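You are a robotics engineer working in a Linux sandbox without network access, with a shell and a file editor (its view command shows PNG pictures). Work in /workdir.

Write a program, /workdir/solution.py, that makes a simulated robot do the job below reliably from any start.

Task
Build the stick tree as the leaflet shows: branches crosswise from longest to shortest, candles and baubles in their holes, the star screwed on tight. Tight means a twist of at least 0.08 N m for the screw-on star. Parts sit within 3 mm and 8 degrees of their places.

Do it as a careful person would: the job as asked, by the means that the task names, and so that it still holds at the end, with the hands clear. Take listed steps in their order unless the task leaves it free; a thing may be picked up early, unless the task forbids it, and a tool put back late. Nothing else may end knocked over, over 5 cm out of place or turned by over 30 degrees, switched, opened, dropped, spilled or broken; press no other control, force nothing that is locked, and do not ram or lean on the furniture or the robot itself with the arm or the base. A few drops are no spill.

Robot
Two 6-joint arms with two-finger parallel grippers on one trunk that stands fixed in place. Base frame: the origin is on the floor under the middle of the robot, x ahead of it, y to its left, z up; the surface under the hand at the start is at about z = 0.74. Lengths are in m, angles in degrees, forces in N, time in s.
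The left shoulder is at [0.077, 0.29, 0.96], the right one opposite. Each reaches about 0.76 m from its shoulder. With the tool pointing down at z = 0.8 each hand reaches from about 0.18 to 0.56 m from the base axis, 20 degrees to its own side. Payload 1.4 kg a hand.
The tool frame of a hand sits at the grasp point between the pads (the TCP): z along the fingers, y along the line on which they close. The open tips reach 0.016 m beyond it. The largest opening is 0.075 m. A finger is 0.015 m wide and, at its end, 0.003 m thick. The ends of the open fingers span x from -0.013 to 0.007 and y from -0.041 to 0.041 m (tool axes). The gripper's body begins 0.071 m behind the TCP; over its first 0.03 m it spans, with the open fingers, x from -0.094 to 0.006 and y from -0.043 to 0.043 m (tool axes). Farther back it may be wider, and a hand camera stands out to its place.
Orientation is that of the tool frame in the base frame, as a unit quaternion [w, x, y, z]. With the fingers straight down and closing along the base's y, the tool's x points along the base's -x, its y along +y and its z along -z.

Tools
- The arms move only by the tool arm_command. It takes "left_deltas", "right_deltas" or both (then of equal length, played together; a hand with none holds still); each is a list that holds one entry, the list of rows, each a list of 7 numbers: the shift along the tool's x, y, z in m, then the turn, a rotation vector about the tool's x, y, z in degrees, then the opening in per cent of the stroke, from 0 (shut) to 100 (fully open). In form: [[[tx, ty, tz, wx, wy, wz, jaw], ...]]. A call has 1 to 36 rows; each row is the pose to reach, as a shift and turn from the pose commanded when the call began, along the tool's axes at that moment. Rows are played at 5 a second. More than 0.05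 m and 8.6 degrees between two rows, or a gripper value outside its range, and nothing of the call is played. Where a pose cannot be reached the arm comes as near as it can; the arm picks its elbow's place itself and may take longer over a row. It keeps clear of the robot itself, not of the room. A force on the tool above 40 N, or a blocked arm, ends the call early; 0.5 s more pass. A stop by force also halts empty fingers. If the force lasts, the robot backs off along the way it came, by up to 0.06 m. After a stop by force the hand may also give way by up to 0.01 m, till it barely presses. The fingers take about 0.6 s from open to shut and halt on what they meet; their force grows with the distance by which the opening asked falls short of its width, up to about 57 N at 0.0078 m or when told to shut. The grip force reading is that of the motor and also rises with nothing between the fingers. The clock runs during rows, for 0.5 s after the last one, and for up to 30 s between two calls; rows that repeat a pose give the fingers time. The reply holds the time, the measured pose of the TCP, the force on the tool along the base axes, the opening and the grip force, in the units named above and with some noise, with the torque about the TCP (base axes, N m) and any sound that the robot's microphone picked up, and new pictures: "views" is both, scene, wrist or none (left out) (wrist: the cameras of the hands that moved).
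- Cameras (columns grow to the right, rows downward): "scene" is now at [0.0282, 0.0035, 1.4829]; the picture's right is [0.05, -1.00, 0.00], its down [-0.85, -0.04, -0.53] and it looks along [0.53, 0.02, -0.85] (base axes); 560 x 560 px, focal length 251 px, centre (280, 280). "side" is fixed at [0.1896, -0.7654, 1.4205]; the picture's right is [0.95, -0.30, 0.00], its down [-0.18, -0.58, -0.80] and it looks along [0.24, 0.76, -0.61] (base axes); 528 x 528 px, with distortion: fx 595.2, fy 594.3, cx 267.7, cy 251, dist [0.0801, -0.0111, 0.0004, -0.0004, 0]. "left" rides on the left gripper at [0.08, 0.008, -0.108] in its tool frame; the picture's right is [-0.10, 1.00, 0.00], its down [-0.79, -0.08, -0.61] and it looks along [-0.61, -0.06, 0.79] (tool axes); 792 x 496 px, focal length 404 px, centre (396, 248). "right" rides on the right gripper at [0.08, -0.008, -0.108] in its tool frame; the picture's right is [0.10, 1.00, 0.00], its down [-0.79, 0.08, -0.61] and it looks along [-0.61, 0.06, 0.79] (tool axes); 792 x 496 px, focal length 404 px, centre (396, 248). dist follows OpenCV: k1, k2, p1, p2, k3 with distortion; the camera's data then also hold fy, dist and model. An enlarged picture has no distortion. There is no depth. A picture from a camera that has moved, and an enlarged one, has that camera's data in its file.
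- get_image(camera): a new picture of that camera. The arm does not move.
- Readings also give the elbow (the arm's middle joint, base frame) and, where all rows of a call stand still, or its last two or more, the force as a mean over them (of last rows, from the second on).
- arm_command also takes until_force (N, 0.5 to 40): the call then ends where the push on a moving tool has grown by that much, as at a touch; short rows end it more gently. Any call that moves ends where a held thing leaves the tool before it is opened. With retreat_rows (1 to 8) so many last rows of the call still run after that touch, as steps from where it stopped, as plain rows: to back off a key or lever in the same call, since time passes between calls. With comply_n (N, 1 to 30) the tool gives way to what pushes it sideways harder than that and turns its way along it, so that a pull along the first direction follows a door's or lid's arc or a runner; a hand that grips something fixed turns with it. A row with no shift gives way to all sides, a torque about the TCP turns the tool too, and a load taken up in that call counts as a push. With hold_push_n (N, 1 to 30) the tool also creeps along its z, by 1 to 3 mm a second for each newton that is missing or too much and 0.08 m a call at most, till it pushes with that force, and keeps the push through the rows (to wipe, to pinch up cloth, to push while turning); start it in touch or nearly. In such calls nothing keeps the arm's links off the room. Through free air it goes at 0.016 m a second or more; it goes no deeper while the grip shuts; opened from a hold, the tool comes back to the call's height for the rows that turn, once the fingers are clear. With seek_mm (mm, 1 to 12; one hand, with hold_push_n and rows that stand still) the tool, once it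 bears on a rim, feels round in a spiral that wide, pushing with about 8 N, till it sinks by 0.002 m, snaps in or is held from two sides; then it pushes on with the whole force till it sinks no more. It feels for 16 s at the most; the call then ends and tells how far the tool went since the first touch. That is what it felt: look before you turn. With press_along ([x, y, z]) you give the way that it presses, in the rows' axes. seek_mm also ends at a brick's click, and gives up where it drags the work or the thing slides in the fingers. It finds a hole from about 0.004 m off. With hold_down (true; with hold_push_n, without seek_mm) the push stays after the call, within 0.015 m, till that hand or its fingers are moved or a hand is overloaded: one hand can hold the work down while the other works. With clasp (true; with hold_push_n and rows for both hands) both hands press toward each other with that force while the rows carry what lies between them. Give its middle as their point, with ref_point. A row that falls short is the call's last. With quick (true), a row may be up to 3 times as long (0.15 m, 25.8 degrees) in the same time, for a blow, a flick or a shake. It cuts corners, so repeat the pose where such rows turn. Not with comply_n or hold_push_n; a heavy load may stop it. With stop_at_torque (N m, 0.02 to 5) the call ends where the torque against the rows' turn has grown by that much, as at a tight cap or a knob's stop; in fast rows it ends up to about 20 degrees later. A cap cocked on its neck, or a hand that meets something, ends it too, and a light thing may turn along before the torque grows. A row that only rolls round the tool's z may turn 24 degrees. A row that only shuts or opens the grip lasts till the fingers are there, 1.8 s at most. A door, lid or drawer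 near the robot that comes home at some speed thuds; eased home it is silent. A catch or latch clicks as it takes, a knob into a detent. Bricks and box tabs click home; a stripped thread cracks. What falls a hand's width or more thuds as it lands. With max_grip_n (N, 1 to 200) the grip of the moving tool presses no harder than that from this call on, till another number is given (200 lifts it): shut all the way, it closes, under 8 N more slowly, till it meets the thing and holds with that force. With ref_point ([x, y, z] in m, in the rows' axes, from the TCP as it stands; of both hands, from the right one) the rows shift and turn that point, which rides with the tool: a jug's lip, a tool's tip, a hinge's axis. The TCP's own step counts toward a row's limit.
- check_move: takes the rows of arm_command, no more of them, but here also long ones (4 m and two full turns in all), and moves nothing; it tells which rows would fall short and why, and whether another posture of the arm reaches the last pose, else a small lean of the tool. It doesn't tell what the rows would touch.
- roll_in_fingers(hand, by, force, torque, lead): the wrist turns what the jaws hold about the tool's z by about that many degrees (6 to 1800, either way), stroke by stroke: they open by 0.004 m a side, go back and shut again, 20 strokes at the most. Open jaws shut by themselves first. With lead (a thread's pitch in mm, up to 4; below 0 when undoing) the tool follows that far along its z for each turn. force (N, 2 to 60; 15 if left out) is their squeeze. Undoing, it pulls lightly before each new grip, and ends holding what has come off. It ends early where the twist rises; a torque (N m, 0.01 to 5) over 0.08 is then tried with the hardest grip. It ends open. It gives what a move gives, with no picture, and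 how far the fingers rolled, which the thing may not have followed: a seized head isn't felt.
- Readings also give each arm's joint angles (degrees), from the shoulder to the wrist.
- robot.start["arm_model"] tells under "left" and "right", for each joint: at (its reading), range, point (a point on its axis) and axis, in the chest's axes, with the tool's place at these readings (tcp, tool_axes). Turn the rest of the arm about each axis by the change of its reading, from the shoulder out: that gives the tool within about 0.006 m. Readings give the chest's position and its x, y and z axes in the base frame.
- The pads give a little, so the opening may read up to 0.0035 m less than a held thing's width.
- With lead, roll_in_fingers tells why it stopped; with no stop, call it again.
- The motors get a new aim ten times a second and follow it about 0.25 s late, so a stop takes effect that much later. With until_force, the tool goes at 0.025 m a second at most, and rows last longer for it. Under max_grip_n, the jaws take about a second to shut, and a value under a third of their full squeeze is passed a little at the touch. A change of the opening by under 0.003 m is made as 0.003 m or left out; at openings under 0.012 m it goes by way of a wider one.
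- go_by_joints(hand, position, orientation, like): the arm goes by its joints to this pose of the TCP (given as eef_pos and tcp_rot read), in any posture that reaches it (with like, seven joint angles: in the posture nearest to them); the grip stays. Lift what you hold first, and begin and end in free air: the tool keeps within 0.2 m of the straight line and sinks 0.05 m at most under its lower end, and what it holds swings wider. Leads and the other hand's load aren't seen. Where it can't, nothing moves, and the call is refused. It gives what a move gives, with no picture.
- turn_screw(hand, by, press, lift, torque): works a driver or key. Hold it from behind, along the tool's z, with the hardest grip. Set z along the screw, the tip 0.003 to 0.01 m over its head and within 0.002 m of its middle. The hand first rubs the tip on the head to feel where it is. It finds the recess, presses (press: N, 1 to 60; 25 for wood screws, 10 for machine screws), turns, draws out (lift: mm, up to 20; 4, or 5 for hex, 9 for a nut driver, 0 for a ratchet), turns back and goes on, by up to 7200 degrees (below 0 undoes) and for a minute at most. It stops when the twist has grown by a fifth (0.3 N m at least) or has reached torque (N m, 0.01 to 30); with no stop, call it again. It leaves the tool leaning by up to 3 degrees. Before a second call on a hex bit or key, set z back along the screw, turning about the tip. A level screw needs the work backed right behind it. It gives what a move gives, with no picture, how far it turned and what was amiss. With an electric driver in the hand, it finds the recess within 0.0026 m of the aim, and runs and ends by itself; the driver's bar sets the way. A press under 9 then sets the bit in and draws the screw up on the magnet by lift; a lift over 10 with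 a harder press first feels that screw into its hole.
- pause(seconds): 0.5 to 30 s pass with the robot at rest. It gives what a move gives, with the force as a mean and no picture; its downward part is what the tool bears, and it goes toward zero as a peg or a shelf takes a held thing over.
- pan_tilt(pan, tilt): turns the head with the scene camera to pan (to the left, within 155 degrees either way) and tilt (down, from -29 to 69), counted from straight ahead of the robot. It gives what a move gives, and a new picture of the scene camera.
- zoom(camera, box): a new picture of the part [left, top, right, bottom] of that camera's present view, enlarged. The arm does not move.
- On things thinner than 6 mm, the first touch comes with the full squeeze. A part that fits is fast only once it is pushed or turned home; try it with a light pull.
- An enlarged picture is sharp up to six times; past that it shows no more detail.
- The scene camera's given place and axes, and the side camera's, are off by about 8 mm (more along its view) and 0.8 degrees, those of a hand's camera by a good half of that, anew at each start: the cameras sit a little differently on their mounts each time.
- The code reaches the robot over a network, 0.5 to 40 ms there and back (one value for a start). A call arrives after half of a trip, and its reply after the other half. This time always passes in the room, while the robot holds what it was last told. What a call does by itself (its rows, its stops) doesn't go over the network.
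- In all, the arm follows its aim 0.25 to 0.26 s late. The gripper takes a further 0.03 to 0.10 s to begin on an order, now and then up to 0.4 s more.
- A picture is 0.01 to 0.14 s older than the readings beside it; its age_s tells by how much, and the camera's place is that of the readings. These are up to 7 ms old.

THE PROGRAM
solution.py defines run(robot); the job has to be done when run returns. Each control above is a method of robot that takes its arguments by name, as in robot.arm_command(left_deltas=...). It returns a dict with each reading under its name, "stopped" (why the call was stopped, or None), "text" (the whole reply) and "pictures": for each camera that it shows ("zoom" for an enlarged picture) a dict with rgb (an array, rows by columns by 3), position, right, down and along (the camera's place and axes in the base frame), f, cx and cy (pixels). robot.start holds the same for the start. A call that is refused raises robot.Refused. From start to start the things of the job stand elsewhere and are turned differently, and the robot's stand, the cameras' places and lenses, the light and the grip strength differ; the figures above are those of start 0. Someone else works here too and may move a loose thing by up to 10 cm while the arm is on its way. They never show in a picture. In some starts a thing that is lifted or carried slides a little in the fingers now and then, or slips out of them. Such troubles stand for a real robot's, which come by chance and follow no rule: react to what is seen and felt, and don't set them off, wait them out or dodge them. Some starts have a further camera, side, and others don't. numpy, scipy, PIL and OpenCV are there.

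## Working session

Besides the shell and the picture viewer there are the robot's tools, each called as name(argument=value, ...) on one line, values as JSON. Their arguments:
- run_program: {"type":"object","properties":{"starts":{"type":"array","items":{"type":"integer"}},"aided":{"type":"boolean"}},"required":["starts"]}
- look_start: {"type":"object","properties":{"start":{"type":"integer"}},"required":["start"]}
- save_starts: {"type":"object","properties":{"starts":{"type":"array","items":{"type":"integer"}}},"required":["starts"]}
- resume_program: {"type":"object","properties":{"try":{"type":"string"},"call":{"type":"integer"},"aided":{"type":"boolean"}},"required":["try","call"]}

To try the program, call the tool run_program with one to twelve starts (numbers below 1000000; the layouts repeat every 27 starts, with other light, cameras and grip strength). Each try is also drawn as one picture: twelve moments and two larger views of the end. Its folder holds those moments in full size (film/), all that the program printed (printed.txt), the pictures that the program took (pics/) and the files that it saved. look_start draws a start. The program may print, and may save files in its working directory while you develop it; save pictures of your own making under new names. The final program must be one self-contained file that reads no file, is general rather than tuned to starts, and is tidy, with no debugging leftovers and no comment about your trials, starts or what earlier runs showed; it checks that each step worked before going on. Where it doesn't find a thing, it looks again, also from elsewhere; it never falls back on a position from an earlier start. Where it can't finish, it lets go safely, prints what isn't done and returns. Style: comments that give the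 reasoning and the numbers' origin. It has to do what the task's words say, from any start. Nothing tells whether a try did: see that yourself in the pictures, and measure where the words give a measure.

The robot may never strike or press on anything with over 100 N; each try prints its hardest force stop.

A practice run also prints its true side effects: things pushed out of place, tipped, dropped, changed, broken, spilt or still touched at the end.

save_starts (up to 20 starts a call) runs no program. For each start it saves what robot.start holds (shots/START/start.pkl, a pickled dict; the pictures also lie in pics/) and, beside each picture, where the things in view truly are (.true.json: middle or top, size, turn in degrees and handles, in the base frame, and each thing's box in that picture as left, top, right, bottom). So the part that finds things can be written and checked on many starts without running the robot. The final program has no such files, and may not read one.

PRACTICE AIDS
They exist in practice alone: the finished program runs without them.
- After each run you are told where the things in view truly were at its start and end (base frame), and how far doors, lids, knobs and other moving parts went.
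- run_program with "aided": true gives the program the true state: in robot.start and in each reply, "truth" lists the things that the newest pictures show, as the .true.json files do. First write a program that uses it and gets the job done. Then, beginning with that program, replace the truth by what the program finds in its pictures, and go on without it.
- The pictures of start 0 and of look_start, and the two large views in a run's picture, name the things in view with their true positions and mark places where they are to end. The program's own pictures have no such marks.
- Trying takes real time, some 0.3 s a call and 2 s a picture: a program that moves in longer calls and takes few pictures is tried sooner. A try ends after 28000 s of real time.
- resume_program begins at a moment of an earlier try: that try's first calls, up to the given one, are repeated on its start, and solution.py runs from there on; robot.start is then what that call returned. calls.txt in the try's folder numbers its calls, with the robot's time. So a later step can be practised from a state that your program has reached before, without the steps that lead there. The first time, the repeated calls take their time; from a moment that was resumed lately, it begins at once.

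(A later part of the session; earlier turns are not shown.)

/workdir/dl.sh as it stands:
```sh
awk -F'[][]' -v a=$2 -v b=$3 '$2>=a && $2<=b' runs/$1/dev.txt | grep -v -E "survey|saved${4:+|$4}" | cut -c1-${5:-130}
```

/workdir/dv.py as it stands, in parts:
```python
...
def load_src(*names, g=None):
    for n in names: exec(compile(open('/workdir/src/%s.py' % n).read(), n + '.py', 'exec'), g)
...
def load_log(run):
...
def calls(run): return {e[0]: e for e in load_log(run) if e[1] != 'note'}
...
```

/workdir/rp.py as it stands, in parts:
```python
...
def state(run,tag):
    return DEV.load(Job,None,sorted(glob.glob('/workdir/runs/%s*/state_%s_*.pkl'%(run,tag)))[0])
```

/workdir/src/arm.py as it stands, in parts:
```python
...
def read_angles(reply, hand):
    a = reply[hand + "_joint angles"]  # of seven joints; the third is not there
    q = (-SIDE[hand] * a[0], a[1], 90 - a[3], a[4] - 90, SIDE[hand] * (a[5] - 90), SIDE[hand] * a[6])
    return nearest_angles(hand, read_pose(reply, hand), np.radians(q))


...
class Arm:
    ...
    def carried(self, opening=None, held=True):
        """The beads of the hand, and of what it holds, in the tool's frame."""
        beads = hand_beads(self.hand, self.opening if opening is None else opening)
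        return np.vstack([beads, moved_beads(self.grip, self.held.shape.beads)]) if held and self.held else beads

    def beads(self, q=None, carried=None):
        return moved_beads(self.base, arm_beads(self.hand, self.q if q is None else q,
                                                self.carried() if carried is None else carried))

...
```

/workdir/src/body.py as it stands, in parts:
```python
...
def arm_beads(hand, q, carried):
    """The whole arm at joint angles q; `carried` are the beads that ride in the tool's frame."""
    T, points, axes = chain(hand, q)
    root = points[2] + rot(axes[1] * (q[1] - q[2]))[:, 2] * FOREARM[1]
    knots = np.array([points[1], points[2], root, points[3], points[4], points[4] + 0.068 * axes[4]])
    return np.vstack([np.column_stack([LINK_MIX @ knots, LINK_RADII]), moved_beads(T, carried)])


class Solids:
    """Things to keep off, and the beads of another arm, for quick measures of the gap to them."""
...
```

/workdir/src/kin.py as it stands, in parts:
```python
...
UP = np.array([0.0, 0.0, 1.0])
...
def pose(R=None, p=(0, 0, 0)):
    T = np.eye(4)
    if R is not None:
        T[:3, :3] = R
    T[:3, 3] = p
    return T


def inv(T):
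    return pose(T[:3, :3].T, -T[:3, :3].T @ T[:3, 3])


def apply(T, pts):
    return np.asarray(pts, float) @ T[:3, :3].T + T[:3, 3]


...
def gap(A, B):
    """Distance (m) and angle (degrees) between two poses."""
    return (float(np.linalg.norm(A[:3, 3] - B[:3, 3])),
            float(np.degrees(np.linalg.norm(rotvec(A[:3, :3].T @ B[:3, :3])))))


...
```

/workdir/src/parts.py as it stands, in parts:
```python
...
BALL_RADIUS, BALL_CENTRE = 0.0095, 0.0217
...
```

View /workdir/tmp/a.png

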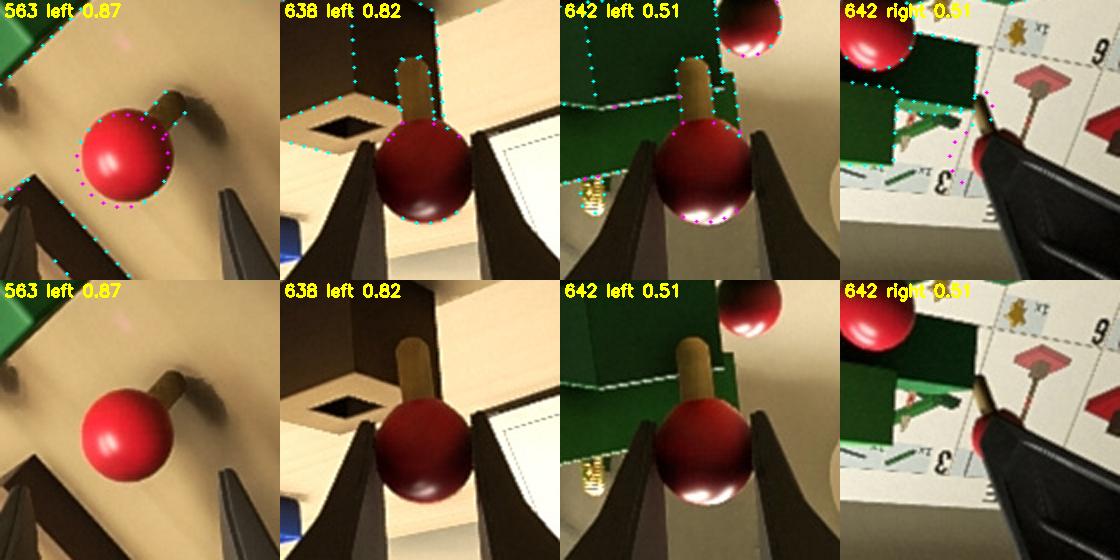

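```bash
cd /workdir && export OMP_NUM_THREADS=1 && cat rp.py && cat > t101.py <<'E'
"""estimated tilt of the bauble at the fingertips against the truth"""
from dv import *
load_src('head','kin','shapes','fit','parts',g=globals())
def tl(r):
    T=r.get('truth') or []
    if isinstance(T,dict): T=T.get('things') or [t for v in T.values() for t in (v['things'] if isinstance(v,dict) else v)]
    return T
for run in sys.argv[1:]:
    L=load_log(run); tr=[]; out=[]; N=0
    for e in L:
        if e[1]=='get_image': tr+=tl(e[3])
        elif e[1]=='arm_command': tr=[]
        elif e[1]=='note' and e[2]['tag']=='look':
            rec=e[2]; cam=rec['views'][0][2]
            tip=apply(cam@inv(pose(np.array([[-.1,1,0],[-.79,-.08,-.61],[-.61,-.06,.79]]).T,(.08,0,-.108))),(0,0,0.01))
            B=[t for t in rec['things'] if t[0]=='bauble' and np.linalg.norm(apply(t[1],BALL_CENTRE*UP)-tip)<0.03]
            TB=[t for t in tr if 'bauble' in t['name'] and np.linalg.norm(np.array(t['centre'])-tip)<0.05]
            if B and TB:
                t=min(TB,key=lambda t:np.linalg.norm(np.array(t['centre'])-tip)); est=np.degrees(np.arccos(B[0][1][2,2])); N+=1
                if abs(est-t['tilt'])>5: out.append('%d:%dv est %.0f true %.0f s%.2f'%(e[0],len(rec['views']),est,t['tilt'],B[0][3]))
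    print(run,N,out)
E
python t101.py 029_start{28,29,31,32,36,37,38,44,46,47,51,52}
```

```text
"""replay helpers: a fake robot that answers picture calls from a log"""
from dv import *
import types
load_src('head','kin','shapes','fit','parts','body','survey','eye','arm','rig','plan','scout','handle','job','devlog',g=globals())
DEV.out=sys.stdout
def P(p): return dict(p,rgb=p['rgb'])
def zooms(L,n):
    Z=[]
    for e in [x for x in L if x[0]<=n and x[1]!='note'][::-1]:
        if e[1]=='zoom': Z.insert(0,P(e[3]['pictures']['zoom']))
        elif Z: break
    return stitched(Z)
def state(run,tag):
    return DEV.load(Job,None,sorted(glob.glob('/workdir/runs/%s*/state_%s_*.pkl'%(run,tag)))[0])
029_start28 13 []
029_start29 31 ['525:2v est 19 true 3 s0.97', '569:1v est 16 true 0 s0.99', '577:1v est 16 true 4 s0.83', '702:1v est 22 true 7 s0.88']
029_start31 17 ['569:1v est 15 true 5 s0.80', '638:1v est 27 true 3 s0.82', '642:2v est 1 true 26 s0.51', '645:2v est 0 true 27 s0.60', '649:2v est 1 true 27 s0.53', '652:2v est 1 true 28 s0.52']
029_start32 23 []
029_start36 11 []
029_start37 28 []
029_start38 16 []
029_start44 18 ['577:1v est 15 true 4 s0.82', '668:1v est 15 true 3 s0.84']
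029_start46 45 ['92:1v est 9 true 0 s0.82']
029_start47 74 ['529:1v est 81 true 75 s0.81', '535:1v est 82 true 75 s0.77', '545:2v est 2 true 9 s0.84', '548:2v est 1 true 9 s1.00', '551:2v est 0 true 9 s0.81', '554:2v est 4 true 11 s0.91', '559:2v est 2 true 10 s0.83', '565:2v est 1 true 10 s1.00', '568:2v est 0 true 9 s0.86', '571:2v est 4 true 11 s0.96', '576:2v est 1 true 10 s0.95', '579:2v est 1 true 10 s1.00', '582:2v est 1 true 10 s0.91', '585:2v est 4 true 11 s0.91', '589:2v est 1 true 11 s0.95', '592:2v est 1 true 10 s1.00', '595:2v est 1 true 10 s0.86', '598:2v est 4 true 11 s0.87', '603:2v est 1 true 11 s1.00', '606:2v est 1 true 10 s1.00', '609:2v est 0 true 9 s0.86', '612:2v est 3 true 11 s0.87', '617:2v est 1 true 10 s0.95', '622:2v est 1 true 10 s1.00', '625:2v est 1 true 10 s0.91', '628:2v est 3 true 11 s0.91', '642:2v est 97 true 104 s0.90', '647:2v est 7 true 13 s0.84', '666:2v est 1 true 10 s0.79', '669:2v est 1 true 9 s0.93', '672:2v est 1 true 10 s0.91', '675:2v est 3 true 13 s0.89', '679:2v est 2 true 12 s0.96', '683:2v est 1 true 12 s0.87', '686:2v est 2 true 12 s0.92', '689:2v est 4 true 14 s0.96', '694:2v est 2 true 12 s0.93', '697:2v est 0 true 11 s0.95', '700:2v est 1 true 10 s0.92', '703:2v est 1 true 11 s0.96', '706:2v est 4 true 14 s0.91', '710:2v est 1 true 12 s0.97', '713:2v est 1 true 12 s0.96', '716:2v est 1 true 13 s0.96', '719:2v est 4 true 14 s0.92', '724:2v est 1 true 13 s0.93', '729:2v est 1 true 13 s0.96', '732:2v est 2 true 14 s0.92', '736:2v est 1 true 13 s0.95', '742:2v est 1 true 13 s0.93', '745:2v est 2 true 13 s0.97', '815:1v est 18 true 0 s0.97', '822:1v est 18 true 4 s0.77']
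029_start51 19 ['534:1v est 19 true 0 s0.93', '541:1v est 19 true 5 s0.85']
029_start52 30 ['624:1v est 12 true 0 s0.89', '631:1v est 12 true 2 s0.87']
```

```bash
cd /workdir && export OMP_NUM_THREADS=1 && sh dl.sh 029_start47 522 560 "settle|travel|saved" 170; sh dl.sh 029_start47 629 830 "settle|travel|saved|   held|line up|tip" 150; python lh.py 029_start47 2 4 70 529 535 548:0 548:1 r529 r535 r548:0 r548:1
```

```text
[525] pick bauble score 0.91 seen 22 moved 0.0049 5.7 up 0.20
[527] pick bauble score 0.90 seen 21 moved 0.0012 3.1 up 0.15
[529] pick bauble score 0.81 seen 20 moved 0.0018 4.1 up 0.15
[532] at grip [-0.   0.1 -0.2] opening 0.0347 asked 0.035
[533] gripped 0.0171 0.019
[535]    held bauble [[8.4, 0.68], [8.2, 0.93], [7.77, 0.85], [7.04, 0.75], [5.7, 0.79]] [  1.7  -0.1   1.5  -1.8 -21.7  -5.3]
[535] lifted 0.77 16 grip off [  1.3  -0.    1.   -3.  -20.4  -8.8]
[540]    held bauble [[11.12, 0.61], [15.46, 0.86], [16.66, 0.95], [15.86, 0.84], [15.86, 0.88]] [  4.5  -2.1   0.9 193.1 232.8   3.2]
[540] carried bauble score 0.83 slid 0.0039 16.2 cost 6.6 play 0.008 hands 2
[545]    held bauble [[16.9, 0.93]] [-0.3  0.1  0.6  1.  -2.1  1.7]
[545] carried bauble score 0.84 slid 0.0004 1.6 cost 14.2 play 0.008 hands 2
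[548]    held bauble [[20.12, 0.95]] [ 0.1  0.2 -0.1  1.8 -5.7  3.1]
[548] line up bauble score 1.00 21 on 0.95 149 [-0.3  0.2  0.9] [ 0.2 -0.7  0.2] model [ 0. -0.  0.]
[551]    held bauble [[19.3, 0.97]] [ 0.1  0.   0.1 -0.5 10.4 -0.4]
[551] tip [ 0.5 -0.5 12.9] scores 0.81 0.93 carrier [ 49. -11.] -0.7
[554]    held bauble [[19.3, 0.97]] [ 0.3  0.  -0.4  0.4 -1.2  0.7]
[554] tip [ 0.4 -0.7 12.7] scores 0.91 0.94 carrier [ 60. -12.] -0.5
[559]    held bauble [[18.61, 0.9]] [ -0.3  -0.   -0.1   0.3 -16.7  -0.2]
[559] line up bauble score 0.83 23 on 0.95 147 [1.1 0.2 2.1] [-0.1  1.3  0.3] model [-0. -0. -0.]
[629] TROUBLE the bauble does not find its hole
[647] carried bauble score 0.84 slid 0.0024 8.4 cost 3.8 play 0.004 hands 2
[647] TROUBLE the bauble sits badly in the fingers
[666] carried bauble score 0.79 slid 0.0017 0.1 cost 4.3 play 0.008 hands 2
[746] TROUBLE the bauble does not find its hole
[764] carried bauble score 0.72 slid 0.0009 0.5 cost 1.8 play 0.008 hands 2
[769] put down bauble score 0.94 off 0.0064 28.7 
[772] examine bauble [ 0.431 -0.197  0.749] 0.89 19 up 1.00 False
[774] examine bauble [ 0.28  -0.326  0.749] 1.00 18 up 1.00 False
[777] examine bauble [0.35  0.144 0.749] 0.89 26 up 1.00 False
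[779] examine bauble [0.341 0.3   0.753] 0.87 23 up 0.24 True
[783] examine bauble [0.338 0.307 0.751] 0.85 22 up 0.28 False
[783] fetch bauble 14 left cost 3.6 play 0.008 0.008 hold [-11.   0.  24.] [ 0.94  0.   -0.34]
[787] pick bauble score 0.96 seen 26 moved 0.0040 2.6 up 0.24
[789] pick bauble score 0.93 seen 30 moved 0.0016 5.2 up 0.32
[792] at grip [ 0.6 -0.3  0.7] opening 0.035 asked 0.035
[793] gripped 0.0171 0.019
[795] lifted 1.00 25 grip off [ 1.6 -0.9  1.1  3.1 16.  -9.4]
[799] carried bauble score 0.78 slid 0.0026 1.4 cost 1.4 play 0.008 hands 2
[810] left bauble 0.85 34 [ -0.4   0.5   0.1 -12.8  -0.2  10.4] foot [-0.1  0.1 -0.   0.1  0.1  1.3]
[810] fetch bauble 13 right cost 5.7 play 0.008 0.004 hold [-6. -0. 32.] [ 0.54  0.   -0.84]
[813] pick bauble score 0.95 seen 22 moved 0.0016 0.2 up 1.00
[815] pick bauble score 0.97 seen 28 moved 0.0069 18.3 up 0.95
[819] at grip [-0.5  0.1 -0.4] opening 0.0353 asked 0.035
[820] gripped 0.0168 0.019
[822] lifted 0.77 22 grip off [ 1.   0.2  1.8  8.5 -8.6 -2.7]
[826] carried bauble score 0.85 slid 0.0058 17.6 cost 2.0 play 0.004 hands 2
```

View /workdir/tmp/a.png

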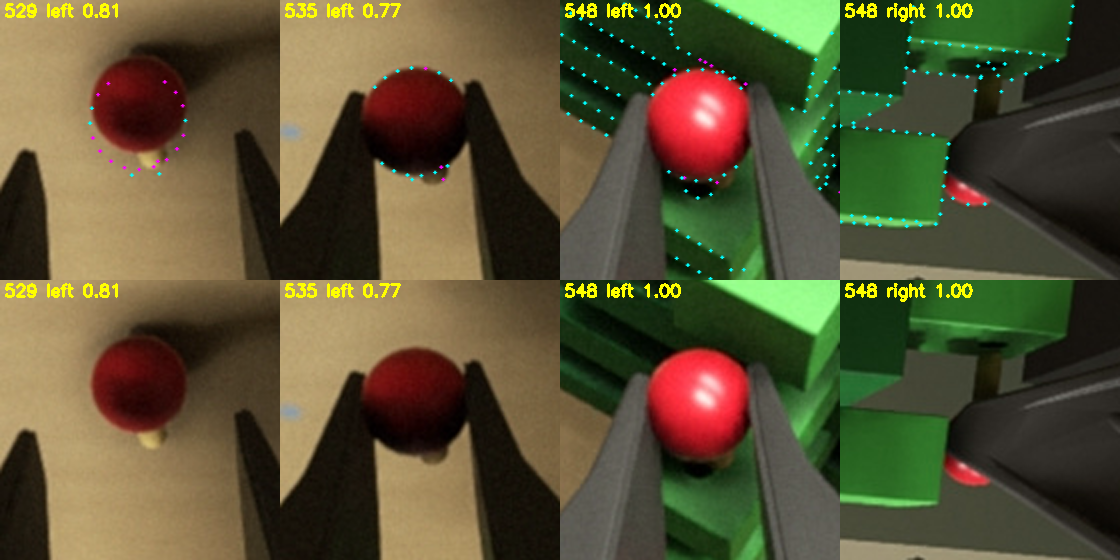

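```bash
cd /workdir && export OMP_NUM_THREADS=1 && cat > t102.py <<'E'
from dv import *
import re
for run in sys.argv[1:]:
    C=calls(run)
    for n in sorted(C):
        r=C[n][3]; t=r.get('text','')
        if r.get('stopped') or 'out of reach' in t:
            h='left' if 'left_deltas' in C[n][2] else 'right'
            m=[l for l in t.split('\n') if 'reach' in l or 'stop' in l]
            print(run,n,h,len(C[n][2][h+'_deltas'][0]),r[h+'_eef_pos'],r[h+'_joint angles'],' '.join(m)[:330])
E
python t102.py 029_start{29,44,47,51}; sh dl.sh 029_start28 505 520 "travel|saved|   held" 150;  sh dl.sh 029_start51 676 790 "settle|travel|saved|   held|line up|tip" 150
```

```text
029_start29 286 right 6 [0.4089, 0.053, 0.9534] [50.9, 34.5, 0.0, 68.8, 51.2, 116.7, 42.2] right hand out of reach, approached as far as the arm can: row 1 (row 1: the arm would meet the other arm; short by 0.01 m and 1.0 degrees)
029_start44 290 left 25 [0.3506, -0.053, 1.0301] [67.8, 11.4, 0.0, 105.6, 8.3, 151.7, 30.7] left hand out of reach, approached as far as the arm can: row 23 (row 23: the arm would meet the other arm; short by 0.011 m and 2.0 degrees)
029_start44 291 left 8 [0.3507, -0.053, 1.0299] [67.8, 11.5, 0.0, 105.6, 8.3, 151.8, 31.0] left hand out of reach, approached as far as the arm can: row 1 (row 1: the arm would meet the other arm; short by 0.023 m and 2.0 degrees)
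029_start44 307 left 26 [0.3468, -0.0558, 1.0294] [68.5, 10.9, 0.0, 107.4, 5.3, 152.2, 31.4] left hand out of reach, approached as far as the arm can: row 24 (row 24: the arm would meet the other arm; short by 0.006 m and 1.0 degrees)
029_start44 308 left 8 [0.3468, -0.0572, 1.0312] [68.6, 11.0, 0.0, 107.1, 5.3, 152.5, 31.6] left hand out of reach, approached as far as the arm can: row 1 (row 1: the arm would meet the other arm; short by 0.022 m and 2.0 degrees)
029_start44 324 left 29 [0.3611, -0.0565, 1.0262] [66.5, 12.1, 0.0, 107.4, 1.7, 150.4, 28.4] left hand out of reach, approached as far as the arm can: row 26 (row 26: the arm would meet the other arm; short by 0.025 m and 1.0 degrees)
029_start44 325 left 8 [0.3612, -0.0564, 1.0264] [66.5, 12.1, 0.0, 107.4, 1.7, 150.5, 28.5] left hand out of reach, approached as far as the arm can: row 1 (row 1: the arm would meet the other arm; short by 0.022 m and 2.0 degrees)
029_start44 517 left 33 [0.3464, -0.1582, 1.0206] [68.0, 30.5, 0.0, 71.2, 32.8, 131.8, 31.6] left hand out of reach, approached as far as the arm can: row 23 (row 23: the arm would meet the other arm; short by 0.017 m and 1.0 degrees)
029_start47 466 right 30 [0.2864, 0.1687, 1.0818] [74.2, 25.6, 0.0, 64.9, 45.0, 133.7, 51.3] right hand out of reach, approached as far as the arm can: row 21 (row 21: the arm would meet the other arm; short by 0.014 m and 2.0 degrees)
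029_start51 234 left 21 [0.357, 0.2198, 0.9223] [3.0, 7.5, 0.0, 111.5, 59.5, 53.1, -86.0] stopped in row 6 (left hand): the held thing left the tool; the commanded pose is now the measured one
029_start51 440 right 36 [0.3327, 0.1814, 1.0718] [72.1, 26.6, 0.0, 74.9, 19.8, 139.8, 33.3] right hand out of reach, approached as far as the arm can: row 26 (row 26: the arm would meet the other arm; short by 0.004 m and 0.0 degrees)
029_start51 441 right 8 [0.3333, 0.1819, 1.074] [72.1, 26.6, 0.0, 74.5, 19.8, 140.1, 33.5] right hand out of reach, approached as far as the arm can: row 1 (row 1: the arm would meet the other arm; short by 0.027 m and 2.0 degrees)
029_start51 732 right 34 [0.2217, -0.2655, 1.4629] [43.5, -33.6, 0.0, 58.6, 44.3, 123.8, 9.8] right hand out of reach, approached as far as the arm can: row 1 (row 1: the arm can't take that pose from this posture; short by 0.034 m and 4.0 degrees)
[505] pick bauble score 1.00 seen 17 moved 0.0028 1.7 up 0.78
[507] pick bauble score 0.91 seen 20 moved 0.0143 51.9 up 0.25
[507]    settle [ 3.7 16.6 -6.1] back [0.1 1.  0.8]
[508]    settle [ 0.   0.6 -1.2] back 
[509]    settle [ 4.4 -1.6 -7.6] back [0.2 1.  0.8]
[510]    settle [ 1.4  0.2 -4.8] back 
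[511]    settle [ 2.   0.3 -4.8] back 
[512]    settle [-0.4 -0.2 -5.1] back 
[513]    settle [-0.9 -0.9 -5.5] back 
[514]    settle [-5.1 -1.7 -4.8] back 
[515]    settle [-4.5 -1.6 -5.2] back 
[515] at grip [-4.5 -1.6 -5.2] opening 0.035 asked 0.035
[517] pick bauble score 0.95 seen 22 moved 0.0029 2.5 up 0.25
[517] TROUBLE a pose is out of the right arm's reach
[678] left bauble 0.94 34 [-0.3  0.1  0.1 14.8  5.6 14. ] foot [-0.1  0.2  0.1 -0.2 -0.1 -1.5]
[678] fetch bauble 15 left cost 5.5 play 0.008 0.008 hold [-2.  0. 32.] [ 0.  0. -1.]
[681] pick bauble score 0.00 seen 0 moved 0.0000 0.0 up 1.00
[681] TROUBLE the bauble is not where it was
[689] try seat 15
[691] confirm bauble 0.13 18 [-0.3  0.1  0.2  7.  -3.9 12. ]
[694] confirm bauble 0.00 19 [-1.3 -1.2 -0.1 -3.  11.6 13.9]
[697] confirm bauble 0.28 17 [  1.1   0.5  -0.    1.6  -7.5 -12.5]
[700] search left [0.52  0.08  0.759] 31 of 330 []
[702] examine bauble [0.491 0.148 0.749] 0.95 25 up 1.00 False
[702] fetch bauble 15 left cost 5.2 play 0.008 0.008 hold [-2.  0. 32.] [ 0.  0. -1.]
[704] pick bauble score 0.00 seen 0 moved 0.0000 0.0 up 1.00
[704] TROUBLE the bauble is not where it was
[712] try seat 15
[714] confirm bauble 0.17 18 [-0.5  0.2  0.2  2.  -2.8  8.6]
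[717] confirm bauble 0.06 17 [-0.2 -0.2  0.1 -1.9  4.9 -0.4]
[720] confirm bauble 0.16 17 [  0.3  -0.2   0.1  -2.7 -12.3   3.2]
[723] search left [0.52  0.04  0.759] 16 of 332 ['bauble']
[725] search left [0.52  0.08  0.759] 18 of 316 []
[727] examine bauble [0.491 0.148 0.749] 0.95 25 up 1.00 True
[730] examine bauble [0.493 0.149 0.749] 0.91 23 up 1.00 False
[730] fetch bauble 15 left cost 5.7 play 0.008 0.004 hold [-5.  0. 33.] [ 0.42  0.   -0.91]
[732] TROUBLE an arm fell short
[740] examine bauble [0.493 0.148 0.749] 0.95 18 up 1.00 False
[740] fetch bauble 15 left cost 5.5 play 0.008 0.008 hold [-2.  0. 32.] [ 0.  0. -1.]
[742] pick bauble score 0.00 seen 0 moved 0.0000 0.0 up 1.00
[742] TROUBLE the bauble is not where it was
[750] try seat 15
[752] confirm bauble 0.23 18 [-0.5 -0.   0.5  4.2  0.1  9.1]
[755] confirm bauble 0.00 20 [-0.3 -0.1  0.  -2.6  1.4  4.3]
[758] confirm bauble 0.29 17 [ 0.1 -0.1  0.1  1.8  2.5 -2.8]
[761] search left [0.52  0.04  0.759] 16 of 332 ['bauble']
[763] search left [0.52  0.08  0.759] 18 of 316 []
[765] examine bauble [0.492 0.148 0.749] 0.96 25 up 1.00 True
[768] examine bauble [0.492 0.149 0.749] 0.99 23 up 1.00 False
[768] fetch bauble 15 left cost 5.6 play 0.008 0.008 hold [-2.  0. 32.] [ 0.  0. -1.]
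[771] pick bauble score 0.00 seen 0 moved 0.0000 0.0 up 1.00
[771] TROUBLE the bauble is not where it was
[779] try seat 15
[781] confirm bauble 0.19 18 [-0.5  0.   0.4  2.8 -3.4  9.8]
[784] confirm bauble 0.06 17 [-0.1  0.1  0.1 -3.8  5.4  3.9]
[787] confirm bauble 0.30 16 [  0.2  -0.3   0.2   5.1 -10.1  -2.6]
[790] search left [0.52  0.04  0.759] 20 of 331 ['bauble']
```

```bash
cd /workdir && cat src/arm.py
```

```text
# ---------------------------------------------------------------- where an arm truly is

# The readings miss the true hand by degrees. Pictures of known things show that this model leaves about
# 0.4 mm: its terms, with the mean and spread that they have before the first picture.
OFFSET, SAG, LASH, LOCAL, BASE, MOUNT, FRAME = (slice(6 * i, 6 * i + 6) for i in range(7))
MODEL_MEAN = np.concatenate([
    np.radians([0, 0.25, -0.1, 0, 0, 0]),                      # zero of each joint
    np.radians([0, 0.04, 0.02, 0.38, 1.0, 0.3]),               # its give for each N m of weight
    np.radians([-0.17, -0.06, -0.02, -0.04, -0.07, -0.06]),    # half its backlash
    np.zeros(6),                                               # what holds only near the present posture
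    [0, 0, -0.0015], np.radians([0, -0.8, 0]),                 # a shift and tilt about the shoulder that the joints share
    [0.0001, -0.0006, -0.0007], np.radians([-0.14, 0, 0]),     # the camera on the hand, beyond its fit to the fingers
    np.zeros(6)])                                              # the robot against the table, as the head's camera has that
MODEL_SPREAD = np.concatenate([
    np.radians([1.0, 0.6, 0.7, 2.2, 2.0, 2.5]), np.radians([0.001, 0.03, 0.06, 0.12, 0.5, 0.3]),
    np.radians([0.02, 0.02, 0.02, 0.02, 0.03, 0.02]), np.radians([0.05, 0.04, 0.04, 0.06, 0.07, 0.07]),
    [0.002, 0.0025, 0.0025], np.radians([0.2, 0.3, 0.3]), [0.0004] * 3, np.radians([0.12] * 3),
    [0.011, 0.011, 0.001], np.radians([0.02, 0.02, 0.9])])
MODEL_TIES = np.eye(42)  # that shift and tilt make up for a part of the joints' wrong zeros
MODEL_TIES[BASE, OFFSET][(0, 2, 5, 5), (3, 3, 0, 4)] = 0.235, -0.057, -1, -0.25
MODEL_DOUBT = MODEL_TIES * MODEL_SPREAD ** 2 @ MODEL_TIES.T
MOST_SHARE = np.radians(8.5)  # no joint takes more of them, which tells where the elbow is nearly straight
# A joint comes to rest behind its command. The terms of that lag in degrees, as fitted to some hundred moves,
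# and their spread from one robot to the next.
LAG_MEAN, LAG_SPREAD = np.radians([
    ([0.34, 0.26, 0.84, 0.49, 0.49, 0.54], [0.08, 0.15, 0.15, 0.1, 0.1, 0.1]),      # friction
    ([0, 0.096, 0, 0.45, 1.3, 0], [0.001, 0.015, 0.02, 0.1, 0.3, 0.001]),           # more of it for each N m of weight
    ([0, 0.03, 0.08, 0.055, 0.1, 0.06], [0.01, 0.02, 0.03, 0.03, 0.03, 0.03]),      # and for each degree of the last row
    ([0, -0.1, 0.49, 0, 0, 0], [0.03, 0.1, 0.15, 0.08, 0.05, 0.05]),                # a bias
    ([0, 0, 0.057, 0, -0.2, 0], [0.001, 0.015, 0.03, 0.1, 0.2, 0.001]),             # more of it for each N m
    ([0] * 6, [0.08, 0.12, 0.15, 0.12, 0.1, 0.1]),                                  # what holds only here, going up
    ([0] * 6, [0.08, 0.12, 0.15, 0.12, 0.1, 0.1]),                                  # and going down
]).transpose(1, 0, 2).reshape(2, -1)
NEARBY = slice(30, 42)
SCATTER = np.array([0.0007] * 3 + [0.0014] * 3)  # m and radians by which the same command lands differently each time
STIFFNESS = np.array([80, 80, 80, 10, 10, 10])  # N m for each radian that a joint lies behind its command
DENSITY = 550  # of wood, for the weight of what is held


def read_pose(reply, hand):
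    w, x, y, z = reply[hand + "_tcp_rot"]
    return pose(Rotation.from_quat([x, y, z, w]).as_matrix(), reply[hand + "_eef_pos"])


def nearest_angles(hand, T, q):
    """Joint angles that suit both a pose, read to 0.05 mm and 0.04 degrees, and angles read to 0.03 degrees."""
    weight = np.array([10, 10, 10, 0.7, 0.7, 0.7])
    A = jacobian(hand, q) * weight[:, None]
    return q + np.linalg.solve(A.T @ A + np.eye(6), A.T @ (weight * difference(T, forward(hand, q))))


def read_angles(reply, hand):
    a = reply[hand + "_joint angles"]  # of seven joints; the third is not there
    q = (-SIDE[hand] * a[0], a[1], 90 - a[3], a[4] - 90, SIDE[hand] * (a[5] - 90), SIDE[hand] * a[6])
    return nearest_angles(hand, read_pose(reply, hand), np.radians(q))


def weight_on_joints(hand, q):
    """The torque (N m) of the links' rough weights about each joint."""
    T, points, axes = chain(hand, q)
    torque = np.zeros(6)
    for mass, centre, joints in ((1.0, (points[1] + points[2]) / 2, 2), (1.6, 0.45 * points[2] + 0.55 * points[3], 3),
                                 (0.5, points[4], 4), (0.8, apply(T, (-0.04, 0, -0.11)), 6)):
        lever = centre - points[:joints]
        torque[:joints] += 9.81 * mass * (lever[:, 0] * axes[:joints, 1] - lever[:, 1] * axes[:joints, 0])
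    return torque


def spread_at(point):
    """Turns a shift and a turn about the origin into the shift at `point` and that turn."""
    M = np.eye(6)
    M[:3, 3:] = cross(np.eye(3), point).T
    return M


class Arm:
    """One arm: its motors' angles, and the model that tells from them where the hand truly is."""

    def __init__(self, hand, start):
        self.hand = hand
        self.read = read_angles(start, hand)
        self.aim, self.adrift = self.read.copy(), True  # the commanded angles, and whether they are only roughly known
        self.lash = np.zeros(6)  # -1 to 1: the side of its backlash at which each joint lies
        self.lag, self.lag_doubt = LAG_MEAN.copy(), np.diag(LAG_SPREAD ** 2)
        self.opening = self.jaw = FULL_OPENING  # as measured and as commanded
        self.camera_mount = self.told_mount = inv(read_pose(start, hand)) @ told_pose(start["pictures"][hand])
        self.model, self.doubt = MODEL_MEAN.copy(), MODEL_DOUBT
        self.shoulder = np.array([SHOULDER_X, SIDE[hand] * SHOULDER_Y, SHOULDER_Z])
        self.body_margin = 0.006  # the robot keeps its commands 5 mm off its body
        self.held = self.grip = None  # a part in the fingers, and its pose in the tool's frame
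        self.adopt()

    def adopt(self):
        frame, mount = self.model[FRAME], self.model[MOUNT]
        self.base = shifted(turned(np.eye(4), frame[3:], self.shoulder), frame[:3])
        self.from_base = inv(self.base)
        self.mount = self.camera_mount @ pose(rot(mount[3:]), mount[:3])

    def shares(self, read):
        """Each joint's share of the model's BASE terms, and its change with them."""
        J = jacobian(self.hand, read)
        rates = np.linalg.solve(J.T @ J + 0.005 ** 2 * np.eye(6), J.T @ spread_at(forward(self.hand, read)[:3, 3] - self.shoulder))
        shares = rates @ self.model[BASE]
        most = abs(shares).argmax()
        if abs(shares[most]) < MOST_SHARE:
            return shares, rates
        scale = MOST_SHARE / abs(shares[most])
        return scale * shares, scale * (rates - np.outer(shares, rates[most]) / shares[most])

    def error(self, read, lash=0.0):
        return (self.model[OFFSET] + self.model[SAG] * weight_on_joints(self.hand, read) + self.model[LASH] * lash
                + self.model[LOCAL] + self.shares(read)[0])

    @property
    def q(self):
        """The true joint angles; all plans are made in these."""
        return self.read + self.error(self.read, self.lash)

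    def motors(self, q, rounds=5):
        read = q - self.model[OFFSET]
        for _ in range(rounds):
            read = q - self.error(read)
        return read

    def lag_terms(self, going, q, step):
        weight, speed = weight_on_joints(self.hand, q), np.minimum(np.degrees(abs(step)), 3)
        terms = going, going * abs(weight), going * speed, 1, weight, going > 0, going < 0
        return np.hstack([np.diag(term * np.ones(6)) for term in terms])

    def lead(self, going, q, step=0.0):
        """How far the command has to lead each joint to move it down (-1) or up (1), or to let it rest (0)."""
        lead = self.lag_terms(going, q, step) @ self.lag
        if self.held:
            T, points, axes = chain(self.hand, q)
            centre = apply(T @ self.grip, self.held.shape.bounds[0])
            lead += 9.81 * DENSITY * self.held.shape.volume * cross(axes, centre - points)[:, 2] / STIFFNESS
        return lead

    def scatter(self, q):
        """The covariance with which the joints' commands land."""
        spread = np.linalg.pinv(jacobian(self.hand, q), 0.01) * SCATTER
        return spread @ spread.T + np.radians(0.05) ** 2 * np.eye(6)

    def learn_lag(self, going, way, step):
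        """A Kalman step from where the joints came to rest after a way through free air, `way` radians long."""
        keep = np.ones(len(self.lag))
        keep[NEARBY] = math.exp(-0.03 - way)
        self.lag *= keep
        self.lag_doubt = np.outer(keep, keep) * self.lag_doubt + np.diag((1 - keep ** 2) * LAG_SPREAD ** 2)
        q, moving = self.read, going != 0
        H = self.lag_terms(going, q, step)[moving]
        news = (self.aim - self.read - self.lead(going, q, step))[moving]
        spread = H @ self.lag_doubt @ H.T + self.scatter(q)[np.ix_(moving, moving)]
        if news @ np.linalg.solve(spread, news) < 40:  # else the hand has met something
            gain = self.lag_doubt @ H.T @ np.linalg.inv(spread)
            self.lag, self.lag_doubt = self.lag + gain @ news, self.lag_doubt - gain @ H @ self.lag_doubt

    def tool(self, q=None):
        return self.base @ forward(self.hand, self.q if q is None else q)

    def solve(self, T):
        return inverse(self.hand, self.from_base @ T)

    def solve_near(self, T, point=(0, 0, 0)):
        """At the end of the arm's reach the tool leans about one of its points; each degree gains up to 3 mm."""
        axis = unit(cross(T[:3, 2], T[:3, 3] - self.shoulder))
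        for lean in np.radians(np.arange(0, 4.1, 0.5)):
            q = self.solve(turned(T, lean * axis, apply(T, point)))
            if q is not None and min(elbow_bend(q), elbow_bend(self.motors(q, 1))) > 15:
                break
        return q

    def spare(self, read):
        """How much closer (m) to the robot's body the hand may be commanded."""
        return gap_to_body(moved_beads(forward(self.hand, read), hand_beads(self.hand, 0.035))) - self.body_margin

    def room(self, q):
        """Degrees left to the nearest joint limit, or like figures for the robot's body: its last 8 mm count as 4 to 3."""
        if q is None:
            return -90.0
        room = room_in_joints(q - self.model[OFFSET])
        if room > -5 and (room < 15 or forward(self.hand, q)[0, 3] < BODY_CORNER[0] + 0.22):
            read = self.motors(q, 1)
            spare = 1000 * self.spare(read)
            room = min(room_in_joints(read), elbow_bend(q) - 12, max(spare - 4, 3 + spare / 8), 3 + spare)
        return room

    def carried(self, opening=None, held=True):
        """The beads of the hand, and of what it holds, in the tool's frame."""
        beads = hand_beads(self.hand, self.opening if opening is None else opening)
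        return np.vstack([beads, moved_beads(self.grip, self.held.shape.beads)]) if held and self.held else beads

    def beads(self, q=None, carried=None):
        return moved_beads(self.base, arm_beads(self.hand, self.q if q is None else q,
                                                self.carried() if carried is None else carried))

    def moved(self, path, read):
        """Follow the backlash along the way that the motors went, and let the local terms fade."""
        for a, b in zip([self.read] + path, path + [read]):
            self.lash = np.clip(self.lash - (b - a) / np.minimum(self.model[LASH], -2e-4), -1, 1)
        keep = np.ones(len(self.model))
        keep[LOCAL] = math.exp(-0.03 * bool(path) - 3 * abs(read - self.read).max())
        self.read, self.model, self.doubt = read, keep * self.model, np.outer(keep, keep) * self.doubt
        loose = 0.05 * self.shares(read)[0]
        self.doubt[LOCAL, LOCAL] += (1 - keep.min() ** 2) * (MODEL_DOUBT[LOCAL, LOCAL] + np.outer(loose, loose))

    def camera_terms(self):
        """The camera's pose, its change with the model's terms, and the spread that the model leaves."""
        q = self.q
        tool = self.tool(q)
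        T = tool @ self.mount
        joints = spread_at(T[:3, 3] - tool[:3, 3]) @ jacobian(self.hand, q)
        H = np.hstack([joints, joints * weight_on_joints(self.hand, self.read), joints * self.lash, joints,
                       joints @ self.shares(self.read)[1], np.kron(np.eye(2), T[:3, :3]), spread_at(T[:3, 3] - self.shoulder)])
        return T, H, 3e-4 ** 2 * joints @ joints.T + np.diag([1e-4 ** 2] * 3 + [2e-4 ** 2] * 3)

    def camera(self):
        T, H, rest = self.camera_terms()
        return Thing(None, T, H @ self.doubt @ H.T + rest, self.hand)

    @property
    def unsure(self):
        """How far (m) a point near the hand may be from where the model has it."""
        return math.sqrt(np.diag(self.camera().doubt) @ np.repeat((1, 0.2 ** 2), 3))

    def learn(self, camera):
        """A Kalman step from a fitted camera. The fit began with this model's doubt, which is taken out again."""
        T, H, rest = self.camera_terms()
        before = H @ self.doubt @ H.T + rest
        gain = self.doubt @ H.T @ np.linalg.inv(before)
        self.model = self.model + gain @ difference(camera.T, T)
        self.doubt = self.doubt - gain @ (before - camera.covariance) @ gain.T
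        self.adopt()
```

```bash
cd /workdir && cp -r src src_bak11 && sed -n '/^def hand_beads/,$p' src/body.py; grep -n "def hidden" -A16 src/*.py | cut -d- -f3- ; grep -h "slipped" runs/*/dev.txt | awk '{print $4,$5}' | sort | uniq -c
```

```text
def hand_beads(hand, opening):
    """Both fingers and the gripper's body, in the tool's frame."""
    finger = FINGER + (0, opening / 2, 0, 0)
    return np.vstack([finger, finger * (1, -1, 1, 1), PALM[hand]])


def gap_to_body(beads):
    beyond = np.maximum(abs(beads[:, :3]) - BODY_CORNER, 0)
    return float((np.linalg.norm(beyond, axis=1) - beads[:, 3]).min())


def link_weights():
    """The links' beads as mixtures of shoulder, elbow, forearm's root, wrist, hand's root and the motor that
    stands out from there, with their radii."""
    spans = ((0, 1, 6, 0.042), (1, 2, 2, 0.05), (2, 3, 7, 0.04), (3, 4, 2, 0.045), (4, 5, 3, 0.036))
    rows = [(np.eye(6)[a] * (1 - s) + np.eye(6)[b] * s, r) for a, b, n, r in spans for s in np.linspace(0, 1, n)]
    return np.array([w for w, _ in rows[1:]]), np.array([r for _, r in rows[1:]])


LINK_MIX, LINK_RADII = link_weights()


def arm_beads(hand, q, carried):
    """The whole arm at joint angles q; `carried` are the beads that ride in the tool's frame."""
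    T, points, axes = chain(hand, q)
    root = points[2] + rot(axes[1] * (q[1] - q[2]))[:, 2] * FOREARM[1]
    knots = np.array([points[1], points[2], root, points[3], points[4], points[4] + 0.068 * axes[4]])
    return np.vstack([np.column_stack([LINK_MIX @ knots, LINK_RADII]), moved_beads(T, carried)])


class Solids:
    """Things to keep off, and the beads of another arm, for quick measures of the gap to them."""

    def __init__(self, things, beads=None):
        rows = [(inv(t.T @ T), half, radius) for t in things for T, half, radius in t.shape.solids]
        self.turn = np.hstack([T[:3, :3].T for T, _, _ in rows])
        self.shift = np.hstack([T[:3, 3] for T, _, _ in rows])
        self.half, self.radius = np.hstack([half for _, half, _ in rows]), np.array([r for _, _, r in rows])
        self.beads = beads

    def gaps(self, beads):
        """For each bead, the distance to the nearest solid; below 0 inside one."""
        out = abs(beads[:, :3] @ self.turn + self.shift) - self.half
        x, y, z = out[:, 0::3], out[:, 1::3], out[:, 2::3]
        far = np.sqrt(np.maximum(x, 0) ** 2 + np.maximum(y, 0) ** 2 + np.maximum(z, 0) ** 2)
        far = (far + np.minimum(np.maximum(np.maximum(x, y), z), 0) - self.radius).min(1)
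        if self.beads is not None:
            far = np.minimum(far, (cdist(beads[:, :3], self.beads[:, :3]) - self.beads[:, 3]).min(1))
        return far - beads[:, 3]

    def gap(self, beads):
        return float(self.gaps(beads).min())


class Cover:
    """Beads as something that hides what lies behind them from a camera."""

    def __init__(self, beads, margin=0.0015, carrier=None):
        self.beads, self.margin, self.carrier = beads, margin, carrier
        self.T, self.shape, self.bounds = np.eye(4), self, (np.zeros(3), np.inf)

    def hides(self, eye, points, margin):
        centres = self.beads[:, :3] - eye
        apart = np.linalg.norm(centres, axis=1)
        keep = apart > self.beads[:, 3] + 0.03  # a hand's camera is not hidden by its own mount
        sight = points - eye
        length = np.linalg.norm(sight, axis=1, keepdims=True)
        along = sight / length @ centres[keep].T
        reach = np.clip(along, 0, length)
        return (apart[keep] ** 2 - 2 * along * reach + reach ** 2 < (self.beads[keep, 3] + margin) ** 2).any(1)


def find_way(arm, carried, goal, solids, margin, tries, rng):
    """Joint angles from the arm's own to the goal whose straight links keep `margin` from the solids, or None.
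    Two trees grow toward each other, from near the direct line outward; then corners are cut."""
    start = arm.q
    ends = [(beads, solids.gap(beads)) for beads in (arm.beads(start, carried), arm.beads(goal, carried))]
    least_room = min(4, arm.room(start) - 0.4, arm.room(goal) - 0.4)

    def room(q):
        """The gap beyond what is asked. An end that lies closer than the margin has to be left at a slope."""
        beads = arm.beads(q, carried)
        need = min([margin] + [g - 0.003 + 0.2 * abs(beads - b).max() for b, g in ends])
        return solids.gap(beads) - need if arm.room(q) >= least_room else -1.0

    def reach(a, b):
        """The share of the way from a to b that is free."""
        length, s = max(abs(b - a) @ (0.6, 0.6, 0.5, 0.3, 0.25, 0.15), 1e-6), 0.0
        step = 0.004
        while s < 1:
            ahead = min(1.0, s + step / length)
            spare = room(a + ahead * (b - a))
            if spare < 0:
                return s
            s, step = ahead, max(0.006, spare)
        return 1.0

    def escape(q):
        """Out of a tight place, as under a branch, the tool does best to go straight and mostly level."""
        ways, gaps = [[q]], [solids.gap(arm.beads(q, carried))]
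        for attempt in range(tries // 2):
            way = ways[rng.integers(len(ways)) if attempt % 2 else np.argmax(gaps)]
            aim = arm.solve(shifted(arm.tool(way[-1]), 0.04 * rng.normal(size=3) * (1, 1, 2 * rng.random() ** 2)))
            if max(gaps) < margin + 0.025 and aim is not None and reach(way[-1], aim) == 1:
                ways.append(way + [aim])
                gaps.append(solids.gap(arm.beads(aim, carried)))
        return ways[np.argmax(gaps)]

    if reach(start, goal) == 1:
        return [start, goal]
    trees = [[escape(start)], [escape(goal)]]
    for attempt in range(tries):
        aim = start + rng.random() * (goal - start) + rng.normal(size=6) * min(0.15 + attempt / 150, 0.9)
        aim[1] -= 0.1
        ways = []
        for tree in trees if attempt % 2 else trees[::-1]:
            near = min(tree, key=lambda way: abs(way[-1] - aim).sum())
            share = reach(near[-1], aim)
            if share < 0.15:
                break
            aim = near[-1] + (share if share == 1 else 0.8 * share) * (aim - near[-1])
            tree.append(near + [aim])
            ways.append(tree[-1])
        if len(ways) == 2 and np.allclose(ways[0][-1], ways[1][-1]):
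            first, second = ways if attempt % 2 else ways[::-1]
            way = first + second[-2::-1]
            for _ in range(40):
                i, j = np.sort(rng.integers(0, len(way) - 1, 2))
                a, b = (way[k] + rng.choice([0, rng.random(), 1]) * (way[k + 1] - way[k]) for k in (i, j))
                if i < j and reach(a, b) == 1:
                    way = way[:i + 1] + [a, b] + way[j + 1:]
                    way = [q for k, q in enumerate(way) if k == 0 or abs(q - way[k - 1]).max() > 1e-9]
            return way
    return None
src/fit.py:82:def hidden(eye, points, things, margin):
    """Which points lie behind one of the things. The last millimetre of each sight line is let off."""
    sight = eye - points
    points = points + 0.001 * sight / np.linalg.norm(sight, axis=1, keepdims=True)
    mask = np.zeros(len(points), bool)
    if not len(points):
        return mask
    # Only a thing whose bounding ball meets the cone round the sight lines needs the full test.
    far = np.linalg.norm(sight, axis=1)
    axis = unit(-sight.mean(0))
    cone = math.acos(min(1.0, (-sight @ axis / far).min()))
    for thing in things:
        centre, radius = thing.shape.bounds
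        to = thing.T[:3, :3] @ centre + thing.T[:3, 3] - eye
        apart = math.sqrt(to @ to)
        if apart > radius and (apart - radius > far.max() or
                               math.acos(max(-1.0, min(1.0, to @ axis / apart))) > cone + math.asin(radius / apart)):
      1 branch 1
      1 branch 3
      2 branch 5
      1 branch 6
```

```bash
cd /workdir && export OMP_NUM_THREADS=1 && cat > t103.py <<'E'
from rp import *
for run,ns in (('029_start29',[286]),('029_start44',[290,307,324,517]),('029_start47',[466]),('029_start51',[440])):
    C=calls(run); job=state(run,'n6')
    for n in ns:
        r=C[n][3]
        for a in job.arms.values(): a.read=read_angles(r,a.hand); a.opening=r[a.hand+'_gripper_width']
        l,g=job.arms['left'],job.arms['right']
        rb=[arm_beads(a.hand,a.read,a.carried(held=False)) for a in (l,g)]
        D=np.linalg.norm(rb[0][:,None,:3]-rb[1][None,:,:3],axis=2)-rb[0][:,None,3]-rb[1][None,:,3]; i,j=np.unravel_index(D.argmin(),D.shape)
        tb=[a.beads(carried=a.carried(held=False)) for a in (l,g)]
        print(run,n,'read gap %.3f'%D.min(),'true gap %.3f'%Solids([],tb[1]).gap(tb[0]) if 0 else 'true %.3f'%(np.linalg.norm(tb[0][:,None,:3]-tb[1][None,:,:3],axis=2)-tb[0][:,None,3]-tb[1][None,:,3]).min(),i,j,len(rb[0]),rb[0][i].round(3),rb[1][j].round(3))
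E
python t103.py
```

```text
029_start29 286 read gap 0.002 true 0.015 88 18 120 [0.407 0.142 1.136 0.01 ] [0.385 0.1   1.143 0.036]
029_start44 290 read gap 0.036 true 0.038 18 5 120 [ 0.218 -0.086  1.174  0.036] [ 0.228 -0.208  1.161  0.05 ]
029_start44 307 read gap 0.036 true 0.038 18 5 120 [ 0.211 -0.084  1.171  0.036] [ 0.23  -0.205  1.158  0.05 ]
029_start44 324 read gap 0.038 true 0.039 18 5 120 [ 0.226 -0.082  1.169  0.036] [ 0.229 -0.205  1.159  0.05 ]
029_start44 517 read gap 0.045 true 0.044 18 5 120 [ 0.25  -0.17   1.193  0.036] [ 0.212 -0.295  1.188  0.05 ]
029_start47 466 read gap 0.042 true 0.035 10 51 120 [0.292 0.285 1.186 0.04 ] [0.288 0.193 1.187 0.01 ]
029_start51 440 read gap 0.034 true 0.036 9 51 120 [0.308 0.292 1.195 0.04 ] [0.31  0.211 1.174 0.01 ]
```

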